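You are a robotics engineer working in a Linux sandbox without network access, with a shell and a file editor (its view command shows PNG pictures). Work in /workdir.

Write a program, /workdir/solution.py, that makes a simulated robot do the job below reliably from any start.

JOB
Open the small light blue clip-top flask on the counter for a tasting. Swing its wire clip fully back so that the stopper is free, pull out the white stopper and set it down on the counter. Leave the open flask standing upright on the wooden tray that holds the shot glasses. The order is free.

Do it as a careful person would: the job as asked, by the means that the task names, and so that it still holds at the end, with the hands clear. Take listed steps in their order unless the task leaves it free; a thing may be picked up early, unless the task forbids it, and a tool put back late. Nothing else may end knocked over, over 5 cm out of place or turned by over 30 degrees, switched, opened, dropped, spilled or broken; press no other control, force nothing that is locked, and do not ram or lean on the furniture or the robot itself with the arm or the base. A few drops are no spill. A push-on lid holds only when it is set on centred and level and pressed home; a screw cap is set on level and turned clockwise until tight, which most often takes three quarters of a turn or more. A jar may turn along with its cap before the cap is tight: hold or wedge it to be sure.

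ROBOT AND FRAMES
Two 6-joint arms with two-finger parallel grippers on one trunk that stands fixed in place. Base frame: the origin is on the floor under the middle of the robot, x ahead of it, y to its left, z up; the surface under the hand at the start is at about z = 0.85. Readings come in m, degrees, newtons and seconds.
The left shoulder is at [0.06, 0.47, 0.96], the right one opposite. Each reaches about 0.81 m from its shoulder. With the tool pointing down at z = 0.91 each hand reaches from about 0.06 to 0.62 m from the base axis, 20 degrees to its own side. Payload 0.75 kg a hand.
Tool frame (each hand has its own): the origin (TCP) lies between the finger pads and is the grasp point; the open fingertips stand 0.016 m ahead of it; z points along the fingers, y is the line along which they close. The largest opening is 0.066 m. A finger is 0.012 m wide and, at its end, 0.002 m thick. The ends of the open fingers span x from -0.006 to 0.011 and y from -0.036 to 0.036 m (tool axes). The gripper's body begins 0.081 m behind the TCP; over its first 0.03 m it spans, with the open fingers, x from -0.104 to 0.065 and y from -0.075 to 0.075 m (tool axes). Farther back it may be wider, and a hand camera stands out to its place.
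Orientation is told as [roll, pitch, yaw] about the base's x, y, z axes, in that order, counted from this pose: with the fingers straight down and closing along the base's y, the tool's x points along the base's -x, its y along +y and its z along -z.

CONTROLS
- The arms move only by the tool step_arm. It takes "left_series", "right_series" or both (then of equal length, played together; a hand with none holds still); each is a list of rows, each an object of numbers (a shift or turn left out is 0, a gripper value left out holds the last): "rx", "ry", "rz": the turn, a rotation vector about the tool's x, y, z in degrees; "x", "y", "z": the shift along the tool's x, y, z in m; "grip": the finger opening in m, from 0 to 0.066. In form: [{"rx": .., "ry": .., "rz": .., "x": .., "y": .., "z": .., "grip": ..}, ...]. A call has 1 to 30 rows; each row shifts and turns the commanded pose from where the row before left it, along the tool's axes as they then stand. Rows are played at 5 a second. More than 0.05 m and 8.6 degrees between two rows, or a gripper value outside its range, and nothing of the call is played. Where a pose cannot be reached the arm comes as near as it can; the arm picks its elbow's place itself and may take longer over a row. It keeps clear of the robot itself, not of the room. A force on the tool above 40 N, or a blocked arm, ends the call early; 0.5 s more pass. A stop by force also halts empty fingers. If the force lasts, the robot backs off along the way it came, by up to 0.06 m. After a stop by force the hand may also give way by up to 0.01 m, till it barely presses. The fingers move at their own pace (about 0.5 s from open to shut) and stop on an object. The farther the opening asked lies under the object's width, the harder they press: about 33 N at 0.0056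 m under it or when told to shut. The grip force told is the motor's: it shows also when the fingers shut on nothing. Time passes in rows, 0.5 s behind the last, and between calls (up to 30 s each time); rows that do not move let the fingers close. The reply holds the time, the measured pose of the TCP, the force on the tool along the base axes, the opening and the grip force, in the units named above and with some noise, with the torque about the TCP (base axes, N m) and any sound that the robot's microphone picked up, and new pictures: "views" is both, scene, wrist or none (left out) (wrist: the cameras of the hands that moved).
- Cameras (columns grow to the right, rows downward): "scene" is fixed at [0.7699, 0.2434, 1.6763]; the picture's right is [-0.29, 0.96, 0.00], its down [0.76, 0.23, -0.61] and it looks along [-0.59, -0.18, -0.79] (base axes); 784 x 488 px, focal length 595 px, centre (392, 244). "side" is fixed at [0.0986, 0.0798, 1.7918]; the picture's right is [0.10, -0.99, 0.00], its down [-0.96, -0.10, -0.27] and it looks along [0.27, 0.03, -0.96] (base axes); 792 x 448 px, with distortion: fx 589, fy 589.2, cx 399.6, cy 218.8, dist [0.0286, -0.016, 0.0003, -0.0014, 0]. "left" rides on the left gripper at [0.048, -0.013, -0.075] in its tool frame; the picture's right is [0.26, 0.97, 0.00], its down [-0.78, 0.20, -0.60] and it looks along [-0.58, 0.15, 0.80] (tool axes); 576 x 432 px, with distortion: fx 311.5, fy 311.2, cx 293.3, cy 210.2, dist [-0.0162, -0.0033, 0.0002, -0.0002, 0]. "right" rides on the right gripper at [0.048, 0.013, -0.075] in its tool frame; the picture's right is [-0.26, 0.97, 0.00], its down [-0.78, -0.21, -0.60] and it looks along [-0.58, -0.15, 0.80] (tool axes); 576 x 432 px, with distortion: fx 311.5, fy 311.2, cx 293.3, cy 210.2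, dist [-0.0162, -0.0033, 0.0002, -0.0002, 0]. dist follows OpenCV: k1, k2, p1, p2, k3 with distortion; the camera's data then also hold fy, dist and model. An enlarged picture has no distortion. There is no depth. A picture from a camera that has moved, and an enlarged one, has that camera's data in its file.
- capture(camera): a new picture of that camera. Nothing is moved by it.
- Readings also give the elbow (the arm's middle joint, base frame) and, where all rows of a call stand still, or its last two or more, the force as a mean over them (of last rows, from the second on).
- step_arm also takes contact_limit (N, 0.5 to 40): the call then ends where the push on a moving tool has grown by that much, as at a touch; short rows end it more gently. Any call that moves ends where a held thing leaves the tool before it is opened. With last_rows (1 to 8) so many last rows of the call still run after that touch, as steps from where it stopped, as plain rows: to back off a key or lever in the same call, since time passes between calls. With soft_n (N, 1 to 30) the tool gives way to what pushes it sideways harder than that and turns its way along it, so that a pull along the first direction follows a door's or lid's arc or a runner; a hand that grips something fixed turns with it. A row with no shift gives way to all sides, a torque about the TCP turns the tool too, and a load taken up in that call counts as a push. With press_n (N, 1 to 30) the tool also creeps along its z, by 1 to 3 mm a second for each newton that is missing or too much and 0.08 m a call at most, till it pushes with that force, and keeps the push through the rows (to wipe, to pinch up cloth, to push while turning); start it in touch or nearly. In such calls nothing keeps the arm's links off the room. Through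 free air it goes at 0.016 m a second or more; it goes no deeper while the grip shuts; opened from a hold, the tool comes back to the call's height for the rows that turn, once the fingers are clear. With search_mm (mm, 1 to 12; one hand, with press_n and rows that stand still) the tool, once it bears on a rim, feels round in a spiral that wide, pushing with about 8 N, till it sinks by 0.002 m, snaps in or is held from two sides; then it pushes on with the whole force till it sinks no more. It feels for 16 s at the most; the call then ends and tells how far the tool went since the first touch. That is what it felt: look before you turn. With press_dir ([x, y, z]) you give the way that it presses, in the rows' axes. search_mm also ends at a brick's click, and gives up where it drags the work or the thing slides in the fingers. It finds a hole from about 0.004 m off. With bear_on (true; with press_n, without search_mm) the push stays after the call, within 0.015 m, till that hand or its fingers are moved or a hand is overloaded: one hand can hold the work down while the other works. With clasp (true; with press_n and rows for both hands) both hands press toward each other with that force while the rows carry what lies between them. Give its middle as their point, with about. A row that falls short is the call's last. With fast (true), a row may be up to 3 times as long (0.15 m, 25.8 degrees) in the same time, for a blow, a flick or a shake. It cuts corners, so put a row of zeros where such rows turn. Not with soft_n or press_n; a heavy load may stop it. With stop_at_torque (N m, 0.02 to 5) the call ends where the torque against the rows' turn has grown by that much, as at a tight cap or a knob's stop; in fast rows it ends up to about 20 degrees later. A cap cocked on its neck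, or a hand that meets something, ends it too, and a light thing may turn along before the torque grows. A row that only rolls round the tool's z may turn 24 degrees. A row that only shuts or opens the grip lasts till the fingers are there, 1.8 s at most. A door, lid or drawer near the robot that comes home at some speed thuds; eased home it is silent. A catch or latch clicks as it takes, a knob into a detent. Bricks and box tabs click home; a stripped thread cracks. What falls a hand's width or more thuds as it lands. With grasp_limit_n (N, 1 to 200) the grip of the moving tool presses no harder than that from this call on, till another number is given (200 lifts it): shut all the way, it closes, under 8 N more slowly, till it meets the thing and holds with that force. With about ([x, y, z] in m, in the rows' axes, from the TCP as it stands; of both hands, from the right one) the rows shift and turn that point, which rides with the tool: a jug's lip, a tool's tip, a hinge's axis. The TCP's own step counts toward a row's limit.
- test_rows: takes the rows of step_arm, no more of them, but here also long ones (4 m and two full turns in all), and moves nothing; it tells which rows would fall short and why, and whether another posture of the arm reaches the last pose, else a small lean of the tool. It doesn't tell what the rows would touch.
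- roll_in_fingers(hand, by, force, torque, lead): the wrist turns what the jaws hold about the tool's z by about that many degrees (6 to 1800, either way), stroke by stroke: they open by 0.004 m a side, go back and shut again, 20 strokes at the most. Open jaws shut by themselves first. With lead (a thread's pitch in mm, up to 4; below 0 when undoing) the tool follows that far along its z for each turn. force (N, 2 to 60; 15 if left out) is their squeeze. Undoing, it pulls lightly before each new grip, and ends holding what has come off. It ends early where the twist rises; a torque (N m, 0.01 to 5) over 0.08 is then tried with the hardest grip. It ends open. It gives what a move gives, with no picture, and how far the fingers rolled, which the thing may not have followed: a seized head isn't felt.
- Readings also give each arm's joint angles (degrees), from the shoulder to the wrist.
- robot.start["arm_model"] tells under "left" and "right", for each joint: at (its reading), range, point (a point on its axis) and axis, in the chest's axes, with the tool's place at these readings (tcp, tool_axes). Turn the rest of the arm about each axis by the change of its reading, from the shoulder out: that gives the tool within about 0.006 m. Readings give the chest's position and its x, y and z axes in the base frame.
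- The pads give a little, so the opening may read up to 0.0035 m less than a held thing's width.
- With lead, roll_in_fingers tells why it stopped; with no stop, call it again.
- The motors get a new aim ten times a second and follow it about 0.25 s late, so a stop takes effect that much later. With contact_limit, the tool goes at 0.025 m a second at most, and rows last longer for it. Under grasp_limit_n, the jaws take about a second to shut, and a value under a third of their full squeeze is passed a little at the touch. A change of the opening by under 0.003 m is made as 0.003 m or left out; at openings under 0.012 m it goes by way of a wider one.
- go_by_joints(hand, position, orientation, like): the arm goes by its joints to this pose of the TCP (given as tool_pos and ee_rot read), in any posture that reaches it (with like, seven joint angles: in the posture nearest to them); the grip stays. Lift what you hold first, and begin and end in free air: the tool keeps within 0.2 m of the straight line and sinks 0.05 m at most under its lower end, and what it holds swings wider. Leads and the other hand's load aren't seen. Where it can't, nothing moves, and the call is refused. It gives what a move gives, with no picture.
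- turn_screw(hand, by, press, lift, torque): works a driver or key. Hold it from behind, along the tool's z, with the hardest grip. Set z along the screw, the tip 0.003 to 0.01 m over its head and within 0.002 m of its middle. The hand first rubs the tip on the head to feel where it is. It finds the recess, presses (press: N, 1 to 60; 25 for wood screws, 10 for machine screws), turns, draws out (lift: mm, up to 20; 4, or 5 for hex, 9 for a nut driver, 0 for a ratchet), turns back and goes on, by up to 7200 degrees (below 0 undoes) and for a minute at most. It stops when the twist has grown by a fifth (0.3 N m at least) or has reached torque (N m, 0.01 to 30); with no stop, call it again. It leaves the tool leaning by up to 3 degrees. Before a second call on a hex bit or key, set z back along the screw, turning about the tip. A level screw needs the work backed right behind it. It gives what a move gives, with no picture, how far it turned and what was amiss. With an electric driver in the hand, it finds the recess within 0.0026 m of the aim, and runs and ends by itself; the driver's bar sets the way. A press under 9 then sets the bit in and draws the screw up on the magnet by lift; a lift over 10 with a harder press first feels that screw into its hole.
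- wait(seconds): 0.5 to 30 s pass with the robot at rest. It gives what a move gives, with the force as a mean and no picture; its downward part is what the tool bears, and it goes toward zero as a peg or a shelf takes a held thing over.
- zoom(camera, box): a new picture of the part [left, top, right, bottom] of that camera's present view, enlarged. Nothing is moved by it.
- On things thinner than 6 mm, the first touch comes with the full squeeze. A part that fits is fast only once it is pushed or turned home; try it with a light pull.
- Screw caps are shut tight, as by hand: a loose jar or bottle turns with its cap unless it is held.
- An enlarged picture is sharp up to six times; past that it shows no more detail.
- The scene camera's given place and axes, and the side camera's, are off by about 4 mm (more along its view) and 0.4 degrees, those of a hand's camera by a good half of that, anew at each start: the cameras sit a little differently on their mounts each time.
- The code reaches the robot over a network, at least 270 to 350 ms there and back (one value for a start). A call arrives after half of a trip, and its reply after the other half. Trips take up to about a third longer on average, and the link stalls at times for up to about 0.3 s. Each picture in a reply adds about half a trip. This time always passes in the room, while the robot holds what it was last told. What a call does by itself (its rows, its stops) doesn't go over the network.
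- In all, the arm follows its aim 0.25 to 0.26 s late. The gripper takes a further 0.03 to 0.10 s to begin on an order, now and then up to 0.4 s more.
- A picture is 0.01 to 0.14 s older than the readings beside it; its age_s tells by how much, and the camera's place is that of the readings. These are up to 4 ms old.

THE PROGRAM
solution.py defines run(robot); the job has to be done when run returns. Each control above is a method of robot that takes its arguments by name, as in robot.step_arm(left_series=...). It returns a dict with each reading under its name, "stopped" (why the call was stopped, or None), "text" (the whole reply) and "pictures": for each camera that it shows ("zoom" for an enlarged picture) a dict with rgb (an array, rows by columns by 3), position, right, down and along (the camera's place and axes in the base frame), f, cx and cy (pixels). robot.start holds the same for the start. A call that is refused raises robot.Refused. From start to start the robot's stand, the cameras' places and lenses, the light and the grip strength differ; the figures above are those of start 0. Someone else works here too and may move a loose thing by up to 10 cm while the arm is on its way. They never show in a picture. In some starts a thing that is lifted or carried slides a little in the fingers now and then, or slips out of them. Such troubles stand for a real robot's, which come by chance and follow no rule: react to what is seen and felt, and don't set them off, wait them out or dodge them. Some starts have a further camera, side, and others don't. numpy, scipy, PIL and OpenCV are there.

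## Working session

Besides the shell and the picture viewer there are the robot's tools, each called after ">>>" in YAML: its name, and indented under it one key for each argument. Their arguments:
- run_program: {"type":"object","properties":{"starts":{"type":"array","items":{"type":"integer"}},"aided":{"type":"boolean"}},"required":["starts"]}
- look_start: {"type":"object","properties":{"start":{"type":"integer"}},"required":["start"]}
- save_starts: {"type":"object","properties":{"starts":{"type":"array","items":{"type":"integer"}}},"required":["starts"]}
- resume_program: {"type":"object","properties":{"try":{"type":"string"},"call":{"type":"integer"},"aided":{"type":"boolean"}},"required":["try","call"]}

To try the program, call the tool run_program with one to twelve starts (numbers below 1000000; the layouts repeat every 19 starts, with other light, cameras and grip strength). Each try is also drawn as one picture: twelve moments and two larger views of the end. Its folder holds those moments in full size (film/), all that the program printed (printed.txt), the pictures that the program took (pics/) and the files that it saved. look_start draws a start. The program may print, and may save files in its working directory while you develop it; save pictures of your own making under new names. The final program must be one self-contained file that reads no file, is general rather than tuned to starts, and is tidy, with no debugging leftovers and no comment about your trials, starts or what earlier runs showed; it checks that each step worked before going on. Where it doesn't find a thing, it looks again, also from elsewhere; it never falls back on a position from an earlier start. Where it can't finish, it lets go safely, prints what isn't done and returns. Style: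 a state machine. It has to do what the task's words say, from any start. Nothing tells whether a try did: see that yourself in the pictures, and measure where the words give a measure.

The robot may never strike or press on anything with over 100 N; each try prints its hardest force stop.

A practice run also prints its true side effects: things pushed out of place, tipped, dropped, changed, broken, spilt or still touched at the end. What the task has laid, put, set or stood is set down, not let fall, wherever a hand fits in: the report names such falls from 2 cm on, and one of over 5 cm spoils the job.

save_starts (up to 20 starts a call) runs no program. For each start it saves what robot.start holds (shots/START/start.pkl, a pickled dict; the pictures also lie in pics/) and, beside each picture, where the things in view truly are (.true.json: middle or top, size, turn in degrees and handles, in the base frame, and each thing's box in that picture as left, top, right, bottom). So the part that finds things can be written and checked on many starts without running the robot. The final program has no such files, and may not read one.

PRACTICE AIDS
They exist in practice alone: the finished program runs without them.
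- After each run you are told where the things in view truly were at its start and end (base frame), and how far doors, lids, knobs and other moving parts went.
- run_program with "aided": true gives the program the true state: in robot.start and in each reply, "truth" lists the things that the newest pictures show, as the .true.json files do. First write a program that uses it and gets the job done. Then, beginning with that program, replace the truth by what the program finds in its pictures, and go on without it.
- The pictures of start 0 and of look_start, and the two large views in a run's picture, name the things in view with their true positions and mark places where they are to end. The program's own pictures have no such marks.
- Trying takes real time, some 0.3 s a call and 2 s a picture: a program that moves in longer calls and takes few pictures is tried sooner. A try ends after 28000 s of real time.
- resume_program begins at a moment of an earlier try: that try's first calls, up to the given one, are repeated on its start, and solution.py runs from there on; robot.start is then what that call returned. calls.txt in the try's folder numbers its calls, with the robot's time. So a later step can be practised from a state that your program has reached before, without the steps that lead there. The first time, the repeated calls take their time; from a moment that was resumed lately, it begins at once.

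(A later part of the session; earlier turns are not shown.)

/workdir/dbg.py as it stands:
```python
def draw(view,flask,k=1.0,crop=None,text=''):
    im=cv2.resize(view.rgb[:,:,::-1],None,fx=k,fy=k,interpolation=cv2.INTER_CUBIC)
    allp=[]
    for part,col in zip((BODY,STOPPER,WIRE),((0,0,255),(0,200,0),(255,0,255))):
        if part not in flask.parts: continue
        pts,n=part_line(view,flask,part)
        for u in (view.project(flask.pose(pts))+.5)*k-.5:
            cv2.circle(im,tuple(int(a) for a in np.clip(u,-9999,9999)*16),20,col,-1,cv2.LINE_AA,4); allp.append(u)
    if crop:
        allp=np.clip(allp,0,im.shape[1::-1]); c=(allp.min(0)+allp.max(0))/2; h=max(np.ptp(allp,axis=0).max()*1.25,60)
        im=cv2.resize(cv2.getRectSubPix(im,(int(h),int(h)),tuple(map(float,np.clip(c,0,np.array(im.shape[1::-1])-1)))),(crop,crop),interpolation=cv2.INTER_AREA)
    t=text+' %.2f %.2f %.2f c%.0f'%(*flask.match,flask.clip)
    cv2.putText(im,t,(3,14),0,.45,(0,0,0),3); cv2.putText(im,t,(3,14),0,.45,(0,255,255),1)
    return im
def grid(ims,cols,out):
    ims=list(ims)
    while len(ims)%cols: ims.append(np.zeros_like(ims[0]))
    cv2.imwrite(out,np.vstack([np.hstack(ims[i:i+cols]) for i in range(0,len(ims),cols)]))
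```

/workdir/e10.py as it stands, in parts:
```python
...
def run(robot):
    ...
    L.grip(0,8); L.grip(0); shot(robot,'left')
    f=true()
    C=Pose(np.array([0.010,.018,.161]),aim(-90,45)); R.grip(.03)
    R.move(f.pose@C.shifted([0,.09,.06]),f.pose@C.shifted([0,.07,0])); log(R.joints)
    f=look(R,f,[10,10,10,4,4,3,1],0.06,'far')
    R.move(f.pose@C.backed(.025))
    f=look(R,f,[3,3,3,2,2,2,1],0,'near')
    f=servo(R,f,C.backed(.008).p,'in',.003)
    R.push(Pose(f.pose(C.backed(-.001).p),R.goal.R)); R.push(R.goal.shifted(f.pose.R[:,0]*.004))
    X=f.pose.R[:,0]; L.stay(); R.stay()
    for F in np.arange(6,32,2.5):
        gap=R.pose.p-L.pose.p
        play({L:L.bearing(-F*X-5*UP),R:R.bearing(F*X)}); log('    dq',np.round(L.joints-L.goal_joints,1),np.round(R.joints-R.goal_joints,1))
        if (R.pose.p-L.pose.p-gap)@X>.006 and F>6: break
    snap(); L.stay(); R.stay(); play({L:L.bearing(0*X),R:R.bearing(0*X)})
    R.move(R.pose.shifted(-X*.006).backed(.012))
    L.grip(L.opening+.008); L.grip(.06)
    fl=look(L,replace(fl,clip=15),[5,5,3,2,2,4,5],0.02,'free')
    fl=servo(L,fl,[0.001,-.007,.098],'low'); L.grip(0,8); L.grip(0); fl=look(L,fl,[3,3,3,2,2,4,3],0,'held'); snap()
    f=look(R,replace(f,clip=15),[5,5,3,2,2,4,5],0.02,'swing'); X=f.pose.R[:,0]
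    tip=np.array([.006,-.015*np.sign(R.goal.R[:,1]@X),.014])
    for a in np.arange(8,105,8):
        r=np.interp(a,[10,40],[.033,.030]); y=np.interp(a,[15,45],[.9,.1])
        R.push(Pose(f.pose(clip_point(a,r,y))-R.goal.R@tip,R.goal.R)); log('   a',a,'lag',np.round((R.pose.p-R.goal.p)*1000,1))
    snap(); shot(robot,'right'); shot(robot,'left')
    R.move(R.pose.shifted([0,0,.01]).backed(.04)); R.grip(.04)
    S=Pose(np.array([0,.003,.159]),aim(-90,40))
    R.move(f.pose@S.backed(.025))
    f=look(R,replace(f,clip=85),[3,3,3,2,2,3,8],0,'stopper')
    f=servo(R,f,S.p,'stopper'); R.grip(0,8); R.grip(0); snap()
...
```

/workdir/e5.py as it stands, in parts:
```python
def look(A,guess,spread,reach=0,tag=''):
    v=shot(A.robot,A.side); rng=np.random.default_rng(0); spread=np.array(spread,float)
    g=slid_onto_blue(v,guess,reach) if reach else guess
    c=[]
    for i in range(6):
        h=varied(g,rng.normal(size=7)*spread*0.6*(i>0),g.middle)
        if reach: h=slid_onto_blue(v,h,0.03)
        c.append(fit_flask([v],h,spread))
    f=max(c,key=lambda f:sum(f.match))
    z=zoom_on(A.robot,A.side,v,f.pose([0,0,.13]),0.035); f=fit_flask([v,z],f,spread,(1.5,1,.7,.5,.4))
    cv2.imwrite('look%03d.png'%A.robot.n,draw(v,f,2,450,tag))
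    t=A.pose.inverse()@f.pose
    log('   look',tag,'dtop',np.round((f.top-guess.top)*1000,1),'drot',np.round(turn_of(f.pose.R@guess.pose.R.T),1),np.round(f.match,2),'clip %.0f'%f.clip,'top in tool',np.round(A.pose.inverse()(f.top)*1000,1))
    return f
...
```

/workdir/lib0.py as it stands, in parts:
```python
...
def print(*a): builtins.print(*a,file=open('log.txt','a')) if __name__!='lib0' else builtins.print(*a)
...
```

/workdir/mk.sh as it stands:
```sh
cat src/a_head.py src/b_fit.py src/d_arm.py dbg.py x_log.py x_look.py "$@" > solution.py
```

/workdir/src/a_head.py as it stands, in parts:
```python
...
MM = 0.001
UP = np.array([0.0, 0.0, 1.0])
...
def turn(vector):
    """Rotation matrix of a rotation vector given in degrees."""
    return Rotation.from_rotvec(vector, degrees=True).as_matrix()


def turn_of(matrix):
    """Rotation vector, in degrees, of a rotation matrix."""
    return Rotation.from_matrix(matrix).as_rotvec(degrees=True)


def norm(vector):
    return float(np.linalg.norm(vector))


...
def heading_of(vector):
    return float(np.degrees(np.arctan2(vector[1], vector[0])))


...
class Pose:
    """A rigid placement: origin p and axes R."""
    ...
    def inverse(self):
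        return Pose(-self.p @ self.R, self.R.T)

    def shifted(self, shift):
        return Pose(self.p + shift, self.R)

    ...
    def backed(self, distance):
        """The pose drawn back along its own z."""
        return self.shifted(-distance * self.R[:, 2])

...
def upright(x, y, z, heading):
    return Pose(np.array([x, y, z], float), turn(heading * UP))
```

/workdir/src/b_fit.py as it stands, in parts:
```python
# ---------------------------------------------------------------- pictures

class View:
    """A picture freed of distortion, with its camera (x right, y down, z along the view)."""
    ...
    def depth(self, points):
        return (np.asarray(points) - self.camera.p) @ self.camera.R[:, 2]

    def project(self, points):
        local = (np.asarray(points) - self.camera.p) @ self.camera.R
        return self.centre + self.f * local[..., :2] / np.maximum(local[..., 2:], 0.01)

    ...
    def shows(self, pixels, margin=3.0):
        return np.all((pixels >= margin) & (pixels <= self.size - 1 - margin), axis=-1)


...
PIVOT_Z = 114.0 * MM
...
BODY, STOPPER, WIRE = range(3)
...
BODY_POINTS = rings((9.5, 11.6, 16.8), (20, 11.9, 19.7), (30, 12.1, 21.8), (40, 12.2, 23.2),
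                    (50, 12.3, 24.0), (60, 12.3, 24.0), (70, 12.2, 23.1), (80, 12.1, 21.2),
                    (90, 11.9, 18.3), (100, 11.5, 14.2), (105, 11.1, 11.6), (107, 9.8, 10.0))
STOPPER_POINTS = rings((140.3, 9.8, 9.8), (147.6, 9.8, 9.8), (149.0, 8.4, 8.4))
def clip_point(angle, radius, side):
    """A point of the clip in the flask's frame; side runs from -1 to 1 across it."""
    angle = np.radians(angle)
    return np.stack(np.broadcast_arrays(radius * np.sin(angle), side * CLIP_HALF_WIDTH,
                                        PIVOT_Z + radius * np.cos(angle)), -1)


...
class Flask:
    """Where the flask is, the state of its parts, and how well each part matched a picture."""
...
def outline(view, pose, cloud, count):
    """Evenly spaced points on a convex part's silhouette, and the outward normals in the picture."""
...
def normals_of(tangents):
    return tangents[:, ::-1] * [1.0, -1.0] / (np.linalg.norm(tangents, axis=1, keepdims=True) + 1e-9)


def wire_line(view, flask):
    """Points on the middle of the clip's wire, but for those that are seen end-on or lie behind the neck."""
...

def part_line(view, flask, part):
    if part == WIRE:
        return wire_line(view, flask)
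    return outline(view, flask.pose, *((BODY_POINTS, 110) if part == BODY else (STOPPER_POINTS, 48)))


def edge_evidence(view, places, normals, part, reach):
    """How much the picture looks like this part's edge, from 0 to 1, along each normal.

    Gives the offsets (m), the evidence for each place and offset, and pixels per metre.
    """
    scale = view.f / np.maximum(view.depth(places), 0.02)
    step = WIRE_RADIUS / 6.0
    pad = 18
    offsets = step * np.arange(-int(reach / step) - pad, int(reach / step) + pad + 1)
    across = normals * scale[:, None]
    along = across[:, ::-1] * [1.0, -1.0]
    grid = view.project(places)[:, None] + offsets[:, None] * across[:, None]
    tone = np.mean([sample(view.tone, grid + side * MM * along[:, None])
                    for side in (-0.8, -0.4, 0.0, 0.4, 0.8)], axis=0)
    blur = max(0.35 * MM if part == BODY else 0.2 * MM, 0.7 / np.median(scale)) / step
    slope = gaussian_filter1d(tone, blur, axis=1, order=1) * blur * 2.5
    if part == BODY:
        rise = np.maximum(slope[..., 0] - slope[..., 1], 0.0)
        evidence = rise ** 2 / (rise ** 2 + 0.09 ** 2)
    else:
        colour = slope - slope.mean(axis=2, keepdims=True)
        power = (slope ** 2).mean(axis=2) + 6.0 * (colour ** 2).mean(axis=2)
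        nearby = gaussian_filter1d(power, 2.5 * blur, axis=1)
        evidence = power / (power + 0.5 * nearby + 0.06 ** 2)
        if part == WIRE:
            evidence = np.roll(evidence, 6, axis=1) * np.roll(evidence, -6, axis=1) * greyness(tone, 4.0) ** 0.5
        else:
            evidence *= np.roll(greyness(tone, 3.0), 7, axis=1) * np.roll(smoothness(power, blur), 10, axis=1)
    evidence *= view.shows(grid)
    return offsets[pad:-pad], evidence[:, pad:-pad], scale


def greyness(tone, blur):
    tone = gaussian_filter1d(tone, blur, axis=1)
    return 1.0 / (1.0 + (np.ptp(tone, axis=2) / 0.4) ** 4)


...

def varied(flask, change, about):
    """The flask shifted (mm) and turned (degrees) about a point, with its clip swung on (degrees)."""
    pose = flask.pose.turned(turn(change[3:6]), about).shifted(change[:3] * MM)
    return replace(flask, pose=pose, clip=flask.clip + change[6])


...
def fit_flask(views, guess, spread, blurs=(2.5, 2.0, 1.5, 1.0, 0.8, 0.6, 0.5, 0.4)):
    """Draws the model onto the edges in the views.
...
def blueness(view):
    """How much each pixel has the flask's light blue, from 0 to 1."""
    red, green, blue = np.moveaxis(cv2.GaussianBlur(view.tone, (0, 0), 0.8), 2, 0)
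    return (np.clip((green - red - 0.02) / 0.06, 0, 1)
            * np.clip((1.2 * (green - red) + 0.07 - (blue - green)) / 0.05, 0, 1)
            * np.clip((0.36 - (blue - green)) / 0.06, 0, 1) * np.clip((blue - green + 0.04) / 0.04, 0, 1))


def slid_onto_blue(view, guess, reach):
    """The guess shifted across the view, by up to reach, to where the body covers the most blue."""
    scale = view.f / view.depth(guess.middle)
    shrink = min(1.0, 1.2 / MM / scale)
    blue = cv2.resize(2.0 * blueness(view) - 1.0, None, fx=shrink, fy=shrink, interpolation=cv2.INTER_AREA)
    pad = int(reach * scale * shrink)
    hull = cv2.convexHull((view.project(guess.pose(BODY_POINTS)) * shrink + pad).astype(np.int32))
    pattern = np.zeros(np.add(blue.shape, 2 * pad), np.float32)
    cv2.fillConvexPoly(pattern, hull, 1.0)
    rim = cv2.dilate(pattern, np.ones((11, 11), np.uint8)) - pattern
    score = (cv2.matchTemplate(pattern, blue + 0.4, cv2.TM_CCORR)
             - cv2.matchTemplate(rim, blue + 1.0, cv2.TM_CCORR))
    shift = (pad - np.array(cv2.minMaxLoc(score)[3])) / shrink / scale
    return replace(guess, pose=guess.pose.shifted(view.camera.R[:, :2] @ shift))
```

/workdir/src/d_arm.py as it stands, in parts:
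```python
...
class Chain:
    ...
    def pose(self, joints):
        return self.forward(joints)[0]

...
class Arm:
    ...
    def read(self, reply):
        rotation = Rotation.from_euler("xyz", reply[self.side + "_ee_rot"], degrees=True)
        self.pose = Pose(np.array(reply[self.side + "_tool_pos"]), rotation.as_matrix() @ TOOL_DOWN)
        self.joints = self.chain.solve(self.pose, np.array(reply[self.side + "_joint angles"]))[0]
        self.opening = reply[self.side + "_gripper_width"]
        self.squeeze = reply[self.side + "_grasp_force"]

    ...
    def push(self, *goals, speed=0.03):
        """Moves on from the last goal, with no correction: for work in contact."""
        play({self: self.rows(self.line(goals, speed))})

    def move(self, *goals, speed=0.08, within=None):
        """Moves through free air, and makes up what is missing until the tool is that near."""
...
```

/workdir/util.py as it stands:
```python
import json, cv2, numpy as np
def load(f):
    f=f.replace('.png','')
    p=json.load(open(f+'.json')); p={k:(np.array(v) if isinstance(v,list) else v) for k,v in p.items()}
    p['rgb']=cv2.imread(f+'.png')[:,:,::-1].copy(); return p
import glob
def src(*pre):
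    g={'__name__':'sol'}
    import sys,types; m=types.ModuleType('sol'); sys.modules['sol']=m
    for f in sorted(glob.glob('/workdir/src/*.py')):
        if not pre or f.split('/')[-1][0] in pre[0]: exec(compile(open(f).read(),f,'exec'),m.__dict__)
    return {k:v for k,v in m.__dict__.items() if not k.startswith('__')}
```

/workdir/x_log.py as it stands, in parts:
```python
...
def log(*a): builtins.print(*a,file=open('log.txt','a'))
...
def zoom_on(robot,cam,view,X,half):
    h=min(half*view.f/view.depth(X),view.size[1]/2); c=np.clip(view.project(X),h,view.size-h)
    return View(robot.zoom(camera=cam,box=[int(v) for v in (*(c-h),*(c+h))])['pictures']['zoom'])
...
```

View /workdir/tmp/m.png

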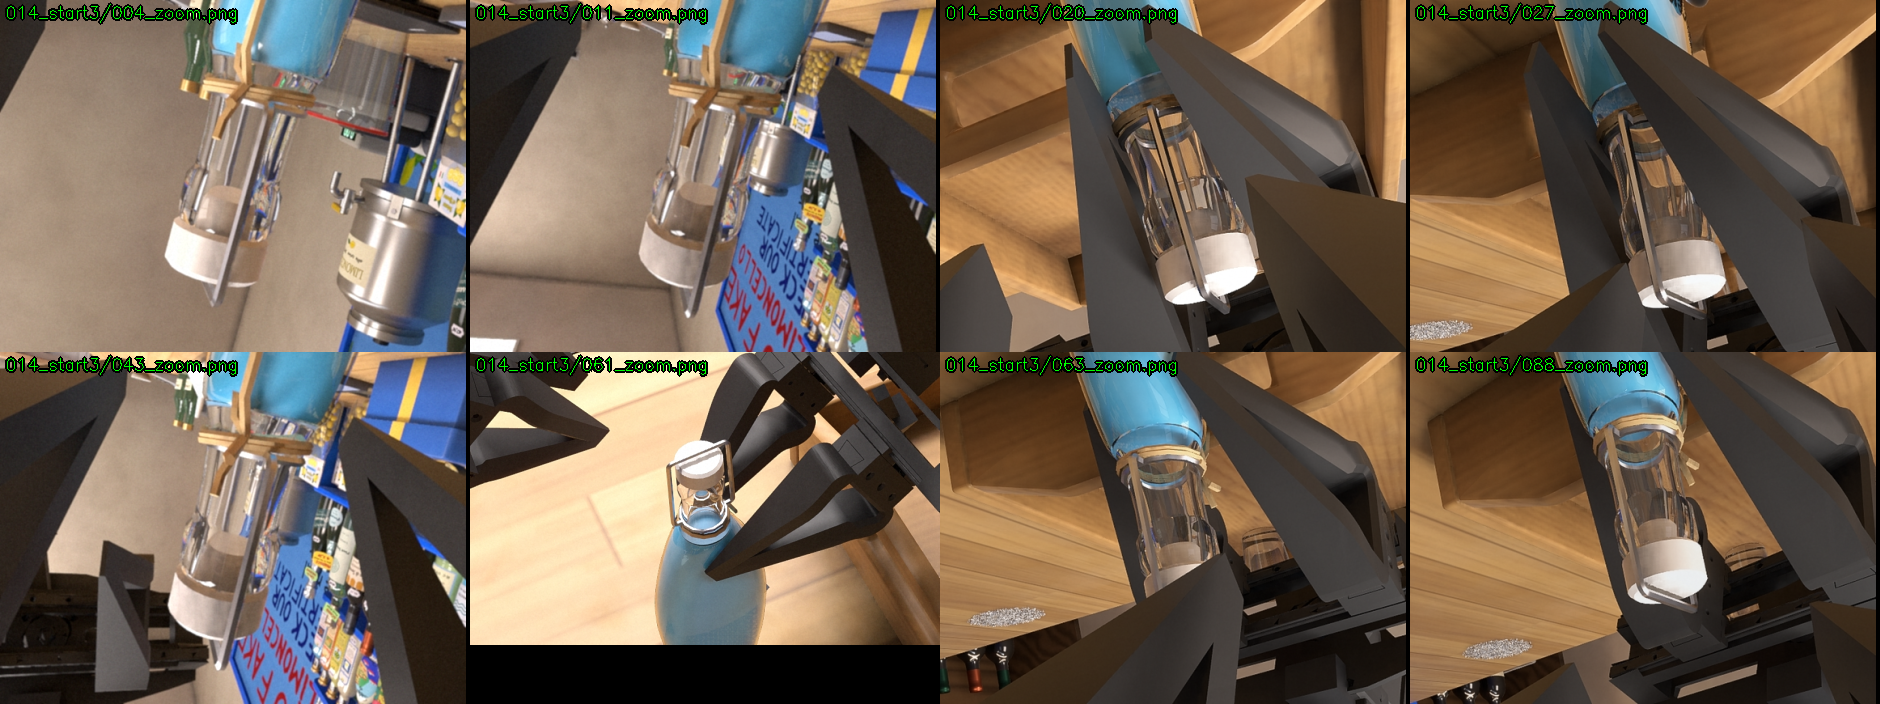

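```bash
cd /workdir && python3 - <<'EOF'
s=open('src/b_fit.py').read()
old=s[s.index('def part_line'):s.index('def edge_evidence')]
new='''def stopper_line(view, pose):
    """The silhouette of the stopper's head, closed below by the near half of its lower rim."""
    points, normals = outline(view, pose, STOPPER_POINTS, 60)
    upper = points[:, 2] > STOPPER_POINTS[0, 2] + 0.5 * MM
    facing = heading_of(pose.inverse()(view.camera.p)) + np.linspace(-70.0, 70.0, 18)
    rim = turn(facing[:, None] * UP) @ STOPPER_POINTS[0]
    rim_normals = -normals_of(np.gradient(view.project(pose(rim)), axis=0))
    return np.vstack([points[upper], rim]), np.vstack([normals[upper], rim_normals])


def part_line(view, flask, part):
    if part == BODY:
        return outline(view, flask.pose, BODY_POINTS, 110)
    return stopper_line(view, flask.pose) if part == STOPPER else wire_line(view, flask)


'''
s=s.replace(old,new)
old=s[s.index('    if part == BODY:\n        rise'):s.index('    evidence *= view.shows(grid)')]
new='''    if part == BODY:
        evidence = saturated(slope[..., 0] - slope[..., 1], 0.09)
    elif part == STOPPER:
        inside = np.roll(whiteness(gaussian_filter1d(tone, blur, axis=1)), int(2.0 * blur + 2.0), axis=1)
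        evidence = saturated(-slope[..., 1:].mean(axis=2), 0.08) * inside
    else:
        colour = slope - slope.mean(axis=2, keepdims=True)
        power = (slope ** 2).mean(axis=2) + 6.0 * (colour ** 2).mean(axis=2)
        edge = power / (power + 0.5 * gaussian_filter1d(power, 2.5 * blur, axis=1) + 0.06 ** 2)
        evidence = np.roll(edge, 6, axis=1) * np.roll(edge, -6, axis=1) * greyness(gaussian_filter1d(tone, 4.0, axis=1)) ** 0.5
'''
s=s.replace(old,new)
old=s[s.index('def greyness'):s.index('def varied')]
new='''def saturated(value, half):
    value = np.maximum(value, 0.0)
    return value ** 2 / (value ** 2 + half ** 2)


def greyness(tone):
    return 1.0 / (1.0 + (np.ptp(tone, axis=-1) / 0.4) ** 4)


def whiteness(tone):
    return np.clip((tone.min(axis=-1) - 4.6) / 0.7, 0.0, 1.0) / (1.0 + (np.ptp(tone, axis=-1) / 0.3) ** 4)


'''
s=s.replace(old,new)
old=s[s.index('def slid_onto_blue'):]
new='''def slid_onto_colours(view, guess, reach):
    """The guess shifted across the view, by up to reach, to where it best covers blue and white."""
    scale = view.f / view.depth(guess.pose(PIVOT_Z * UP))
    shrink = min(1.0, 1.0 / MM / scale)
    pad = int(reach * scale * shrink)
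    layers = [(BODY_POINTS, blueness(view))] + [(STOPPER_POINTS, 2.0 * whiteness(view.tone))] * (STOPPER in guess.parts)
    score = 0.0
    for cloud, colour in layers:
        colour = cv2.resize(colour, None, fx=shrink, fy=shrink, interpolation=cv2.INTER_AREA)
        hull = cv2.convexHull((view.project(guess.pose(cloud)) * shrink + pad).astype(np.int32))
        inside = cv2.fillConvexPoly(np.zeros(np.add(colour.shape, 2 * pad), np.float32), hull, 1.0)
        pattern = 2.0 * inside - cv2.dilate(inside, np.ones((9, 9), np.uint8))
        score += cv2.matchTemplate(pattern, colour, cv2.TM_CCORR)
        score -= cv2.matchTemplate(inside, np.full_like(colour, 0.3), cv2.TM_CCORR)
    shift = (pad - np.array(cv2.minMaxLoc(score)[3])) / shrink / scale
    return replace(guess, pose=guess.pose.shifted(view.camera.R[:, :2] @ shift))
'''
s=s.replace(old,new)
open('src/b_fit.py','w').write(s)
EOF
cat > x_look.py <<'EOF'
def first_fit(v,guess,spread,reach):
    c=[]; neck=guess.pose(PIVOT_Z*UP); d=neck-v.camera.p; d/=norm(d)
    for k in (-1.2,0,1.2):
        h=replace(guess,pose=guess.pose.shifted(d*k*spread[0]*MM))
        h=slid_onto_colours(v,h,reach)
        for a in (-3,0,3): c.append(fit_flask([v],replace(h,pose=h.pose.backed(a*MM)),spread))
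    return max(c,key=lambda f:sum(f.match))
def look(A,guess,spread,reach=0,tag=''):
    r=A.robot.capture(camera=A.side); v=View(r['pictures'][A.side]); spread=np.array(spread,float)
    f=first_fit(v,guess,spread,max(reach,.02))
    z=zoom_on(A.robot,A.side,v,f.pose([0,0,.13]),0.04); f=fit_flask([v,z],f,spread,(1.5,1,.7,.5,.4))
    cv2.imwrite('look%03d.png'%A.robot.n,draw(v,f,2,450,tag))
    T=lambda f:(f.pose.p,f.pose.R,f.clip,f.parts)
    enc=lambda p:{**p,'rgb':cv2.imencode('.png',np.array(p['rgb'],np.uint8))[1]}
    pickle.dump(dict(tag=tag,side=A.side,tool=(A.pose.p,A.pose.R),opening=A.opening,guess=T(guess),fit=T(f),spread=spread,reach=reach,pics=[enc(r['pictures'][A.side]),enc(A.robot.last['pictures']['zoom'])],truth=[r.get('truth'),A.robot.last.get('truth')]),open('look%03d.pkl'%A.robot.n,'wb'))
    log('   look',tag,'dtop',np.round((f.top-guess.top)*1000,1),'drot',np.round(turn_of(f.pose.R@guess.pose.R.T),1),np.round(f.match,2),'clip %.0f'%f.clip,'top in tool',np.round(A.pose.inverse()(f.top)*1000,1))
    return f
EOF
cat > t11.py <<'EOF'
from util import *; import pickle,time
globals().update(src('abd')); np.set_printoptions(suppress=True,linewidth=200,precision=1); exec(open('dbg.py').read()); exec(open('x_look.py').read())
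ims=[]
for run,side,ns in (('014','left',(3,10,42,54,59)),('014','right',(19,22,26,29,62,87,91,98)),('013','left',(26,30,33)),('013','right',(7,15))):
  for n in ns:
    try: v=View(load('runs/%s_start3/pics/%03d_%s'%(run,n,side))); z=View(load('runs/%s_start3/pics/%03d_zoom'%(run,n+1)))
    except Exception as e: print(e); continue
    g=Flask(upright(.39,-.06,.85,180)); sp=np.array([10,10,10,4,4,3,.5]); t=time.time()
    f=first_fit(v,g,sp,.05); f=fit_flask([v,z],f,sp,(1.5,1,.7,.5,.4))
    print(run,n,np.array(f.match)*100,f.top*1000,turn_of(f.pose.R@g.pose.R.T),'%.1f'%(time.time()-t))
    ims.append(draw(z,f,1,320,str(n)))
grid(ims,6,'tmp/m.png')
EOF
python3 t11.py
```

```text
014 3 [75.3 58.2 33.4] [389.2 -54.2 993.7] [ 0.9 -2.8  0.4] 0.5
014 10 [79.4 51.9 30.9] [389.4 -55.8 995.4] [ 0.1 -3.2  1.8] 0.5
014 42 [77.6 57.9 31.3] [404.6 -46.2 995.2] [ 0.5 -2.9  2.3] 0.5
014 54 [75.9 60.  28.3] [404.1 -43.3 992.7] [ 0.3 -1.9  1.9] 0.6
014 59 [76.2 56.2 32.3] [403.7 -47.4 995.4] [-3.7 -5.1  0.5] 0.6
014 19 [53.8 68.3 36.4] [372.1 -66.3 984.7] [-6.1 -3.4  4.3] 0.5
014 22 [49.7 57.3 47.7] [377.4 -59.7 988.8] [-6.1 -4.   4.5] 0.5
014 26 [45.5 64.1 47.6] [378.6 -58.8 988.8] [-5.9 -4.2  5.5] 0.5
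014 29 [47.5 65.3 44.6] [378.1 -59.1 988.5] [-6.4 -4.1  4.7] 0.5
014 62 [59.8 20.9 23. ] [401.5 -38.  975.6] [ 1.2 -4.4 -0.6] 0.5
014 87 [61.3 69.3 45. ] [394.1 -49.5 988.7] [-7.1 -4.4  5.9] 0.5
014 91 [60.2 65.4 42.5] [394.8 -48.8 989.6] [-6.5 -4.4  6.3] 0.5
014 98 [61.5 62.8 40.4] [395.2 -48.9 990.1] [-6.4 -4.1  5.7] 0.5
013 26 [54.4 67.3 38.7] [381.4 -57.8 999.8] [ 1.3 -1.3 -0.9] 0.5
013 30 [27.8 66.9 44.3] [383.3 -64.8 997.9] [-2.3 -2.2 -2.2] 0.5
[Errno 2] No such file or directory: 'runs/013_start3/pics/034_zoom.json'
013 7 [80.2 54.5 40. ] [359.  -58.  984.8] [-1.5 -4.5  3. ] 0.6
013 15 [84.7 59.3 40.7] [368.7 -50.8 992.5] [-3.  -5.7  4.5] 0.5
```

View /workdir/tmp/m.png

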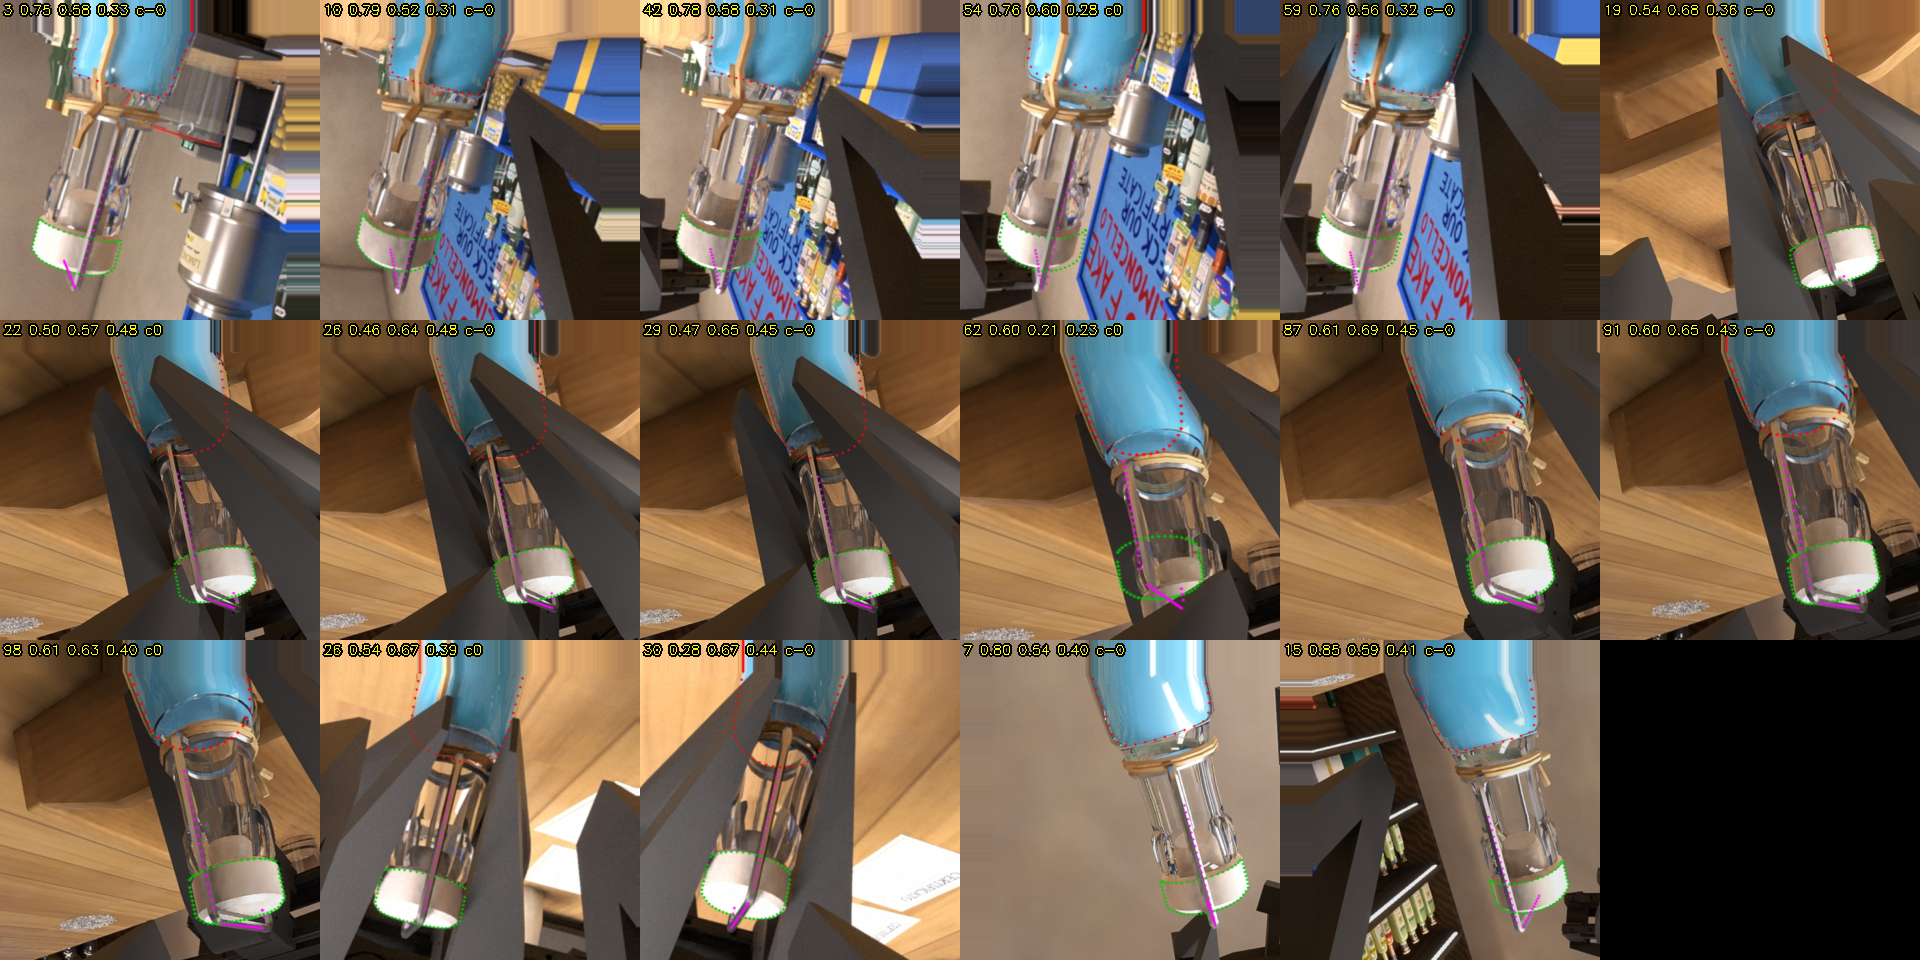

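```bash
cd /workdir && python3 - <<'EOF'
s=open('e10.py').read()
s=s.replace("; R.push(R.goal.shifted(f.pose.R[:,0]*.004))\n","""
    for i in range(6):
        R.push(R.goal.shifted(f.pose.R[:,0]*.003))
        if R.squeeze>.6: break
    else: return
""")
s=s.replace("R.move(R.pose.shifted(-X*.006).backed(.012))","R.move(R.pose.shifted(-X*.012).backed(.025))")
s=s.replace("    for a in np.arange(8,105,8):","    R.move(Pose(f.pose(clip_point(5,.033,.9))-R.goal.R@tip,R.goal.R).backed(.012))\n    for a in np.arange(5,105,8):")
open('e10.py','w').write(s)
EOF
sh mk.sh e10.py
```

```text
(no output)
```

>>> run_program:
  starts: [3]
  aided: true

```text
start 3: the program ran to its end; ended at 218 s after 156 calls; force stops 0; side effects: flask blue tipped; picture: runs/015_start3/film.png
truly, at the start (base frame, m): wire clip middle [0.39, -0.06, 0.988], turned to 0.0 degrees (shut 0.0, open 85.0); blue clip top flask middle [0.386, -0.06, 0.92], turned -90.0 degrees; wooden tray middle [0.43, 0.2, 0.881], turned -90.0 degrees; bottle stopper middle [0.39, -0.06, 0.991], turned -90.0 degrees; shot glass middle [0.39, 0.31, 0.889], turned -90.0 degrees; shot glass middle [0.49, 0.31, 0.889], turned -90.0 degrees; certificate card middle [0.53, -0.36, 0.85], its own corners [[0.499, -0.293, 0.85], [0.485, -0.419, 0.85], [0.561, -0.427, 0.85], [0.574, -0.301, 0.85]], 100% lying open
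truly, at the end (base frame, m): wire clip middle [0.347, 0.217, 0.882], turned to 5.9 degrees (shut 0.0, open 85.0); blue clip top flask middle [0.378, 0.157, 0.88], turned -149.0 degrees; wooden tray middle [0.43, 0.2, 0.881], turned -90.0 degrees; bottle stopper middle [0.347, 0.222, 0.884], turned -149.0 degrees; certificate card middle [0.53, -0.36, 0.85], its own corners [[0.499, -0.293, 0.85], [0.485, -0.419, 0.85], [0.561, -0.427, 0.85], [0.574, -0.301, 0.85]], 100% lying open; shot glass middle [0.39, 0.31, 0.889], turned -90.0 degrees; shot glass middle [0.49, 0.31, 0.889], turned -90.0 degrees; box lid middle [0.72, -0.34, 0.947], turned -95.0 degrees; certificate card middle [0.55, -0.5, 0.85], its own corners [[0.508, -0.439, 0.85], [0.516, -0.566, 0.85], [0.592, -0.561, 0.85], [0.583, -0.434, 0.85]], 100% lying open; gift box middle [0.72, -0.34, 0.898], turned -95.0 degrees; ceramic tasting cup middle [0.53, -0.6, 0.879], turned -90.0 degrees
truly, parts that move: wire clip turns from 0 (shut) to 85 (open) degrees: 0 at the start, 0 to 17.3 on the way, 5.9 at the end
```

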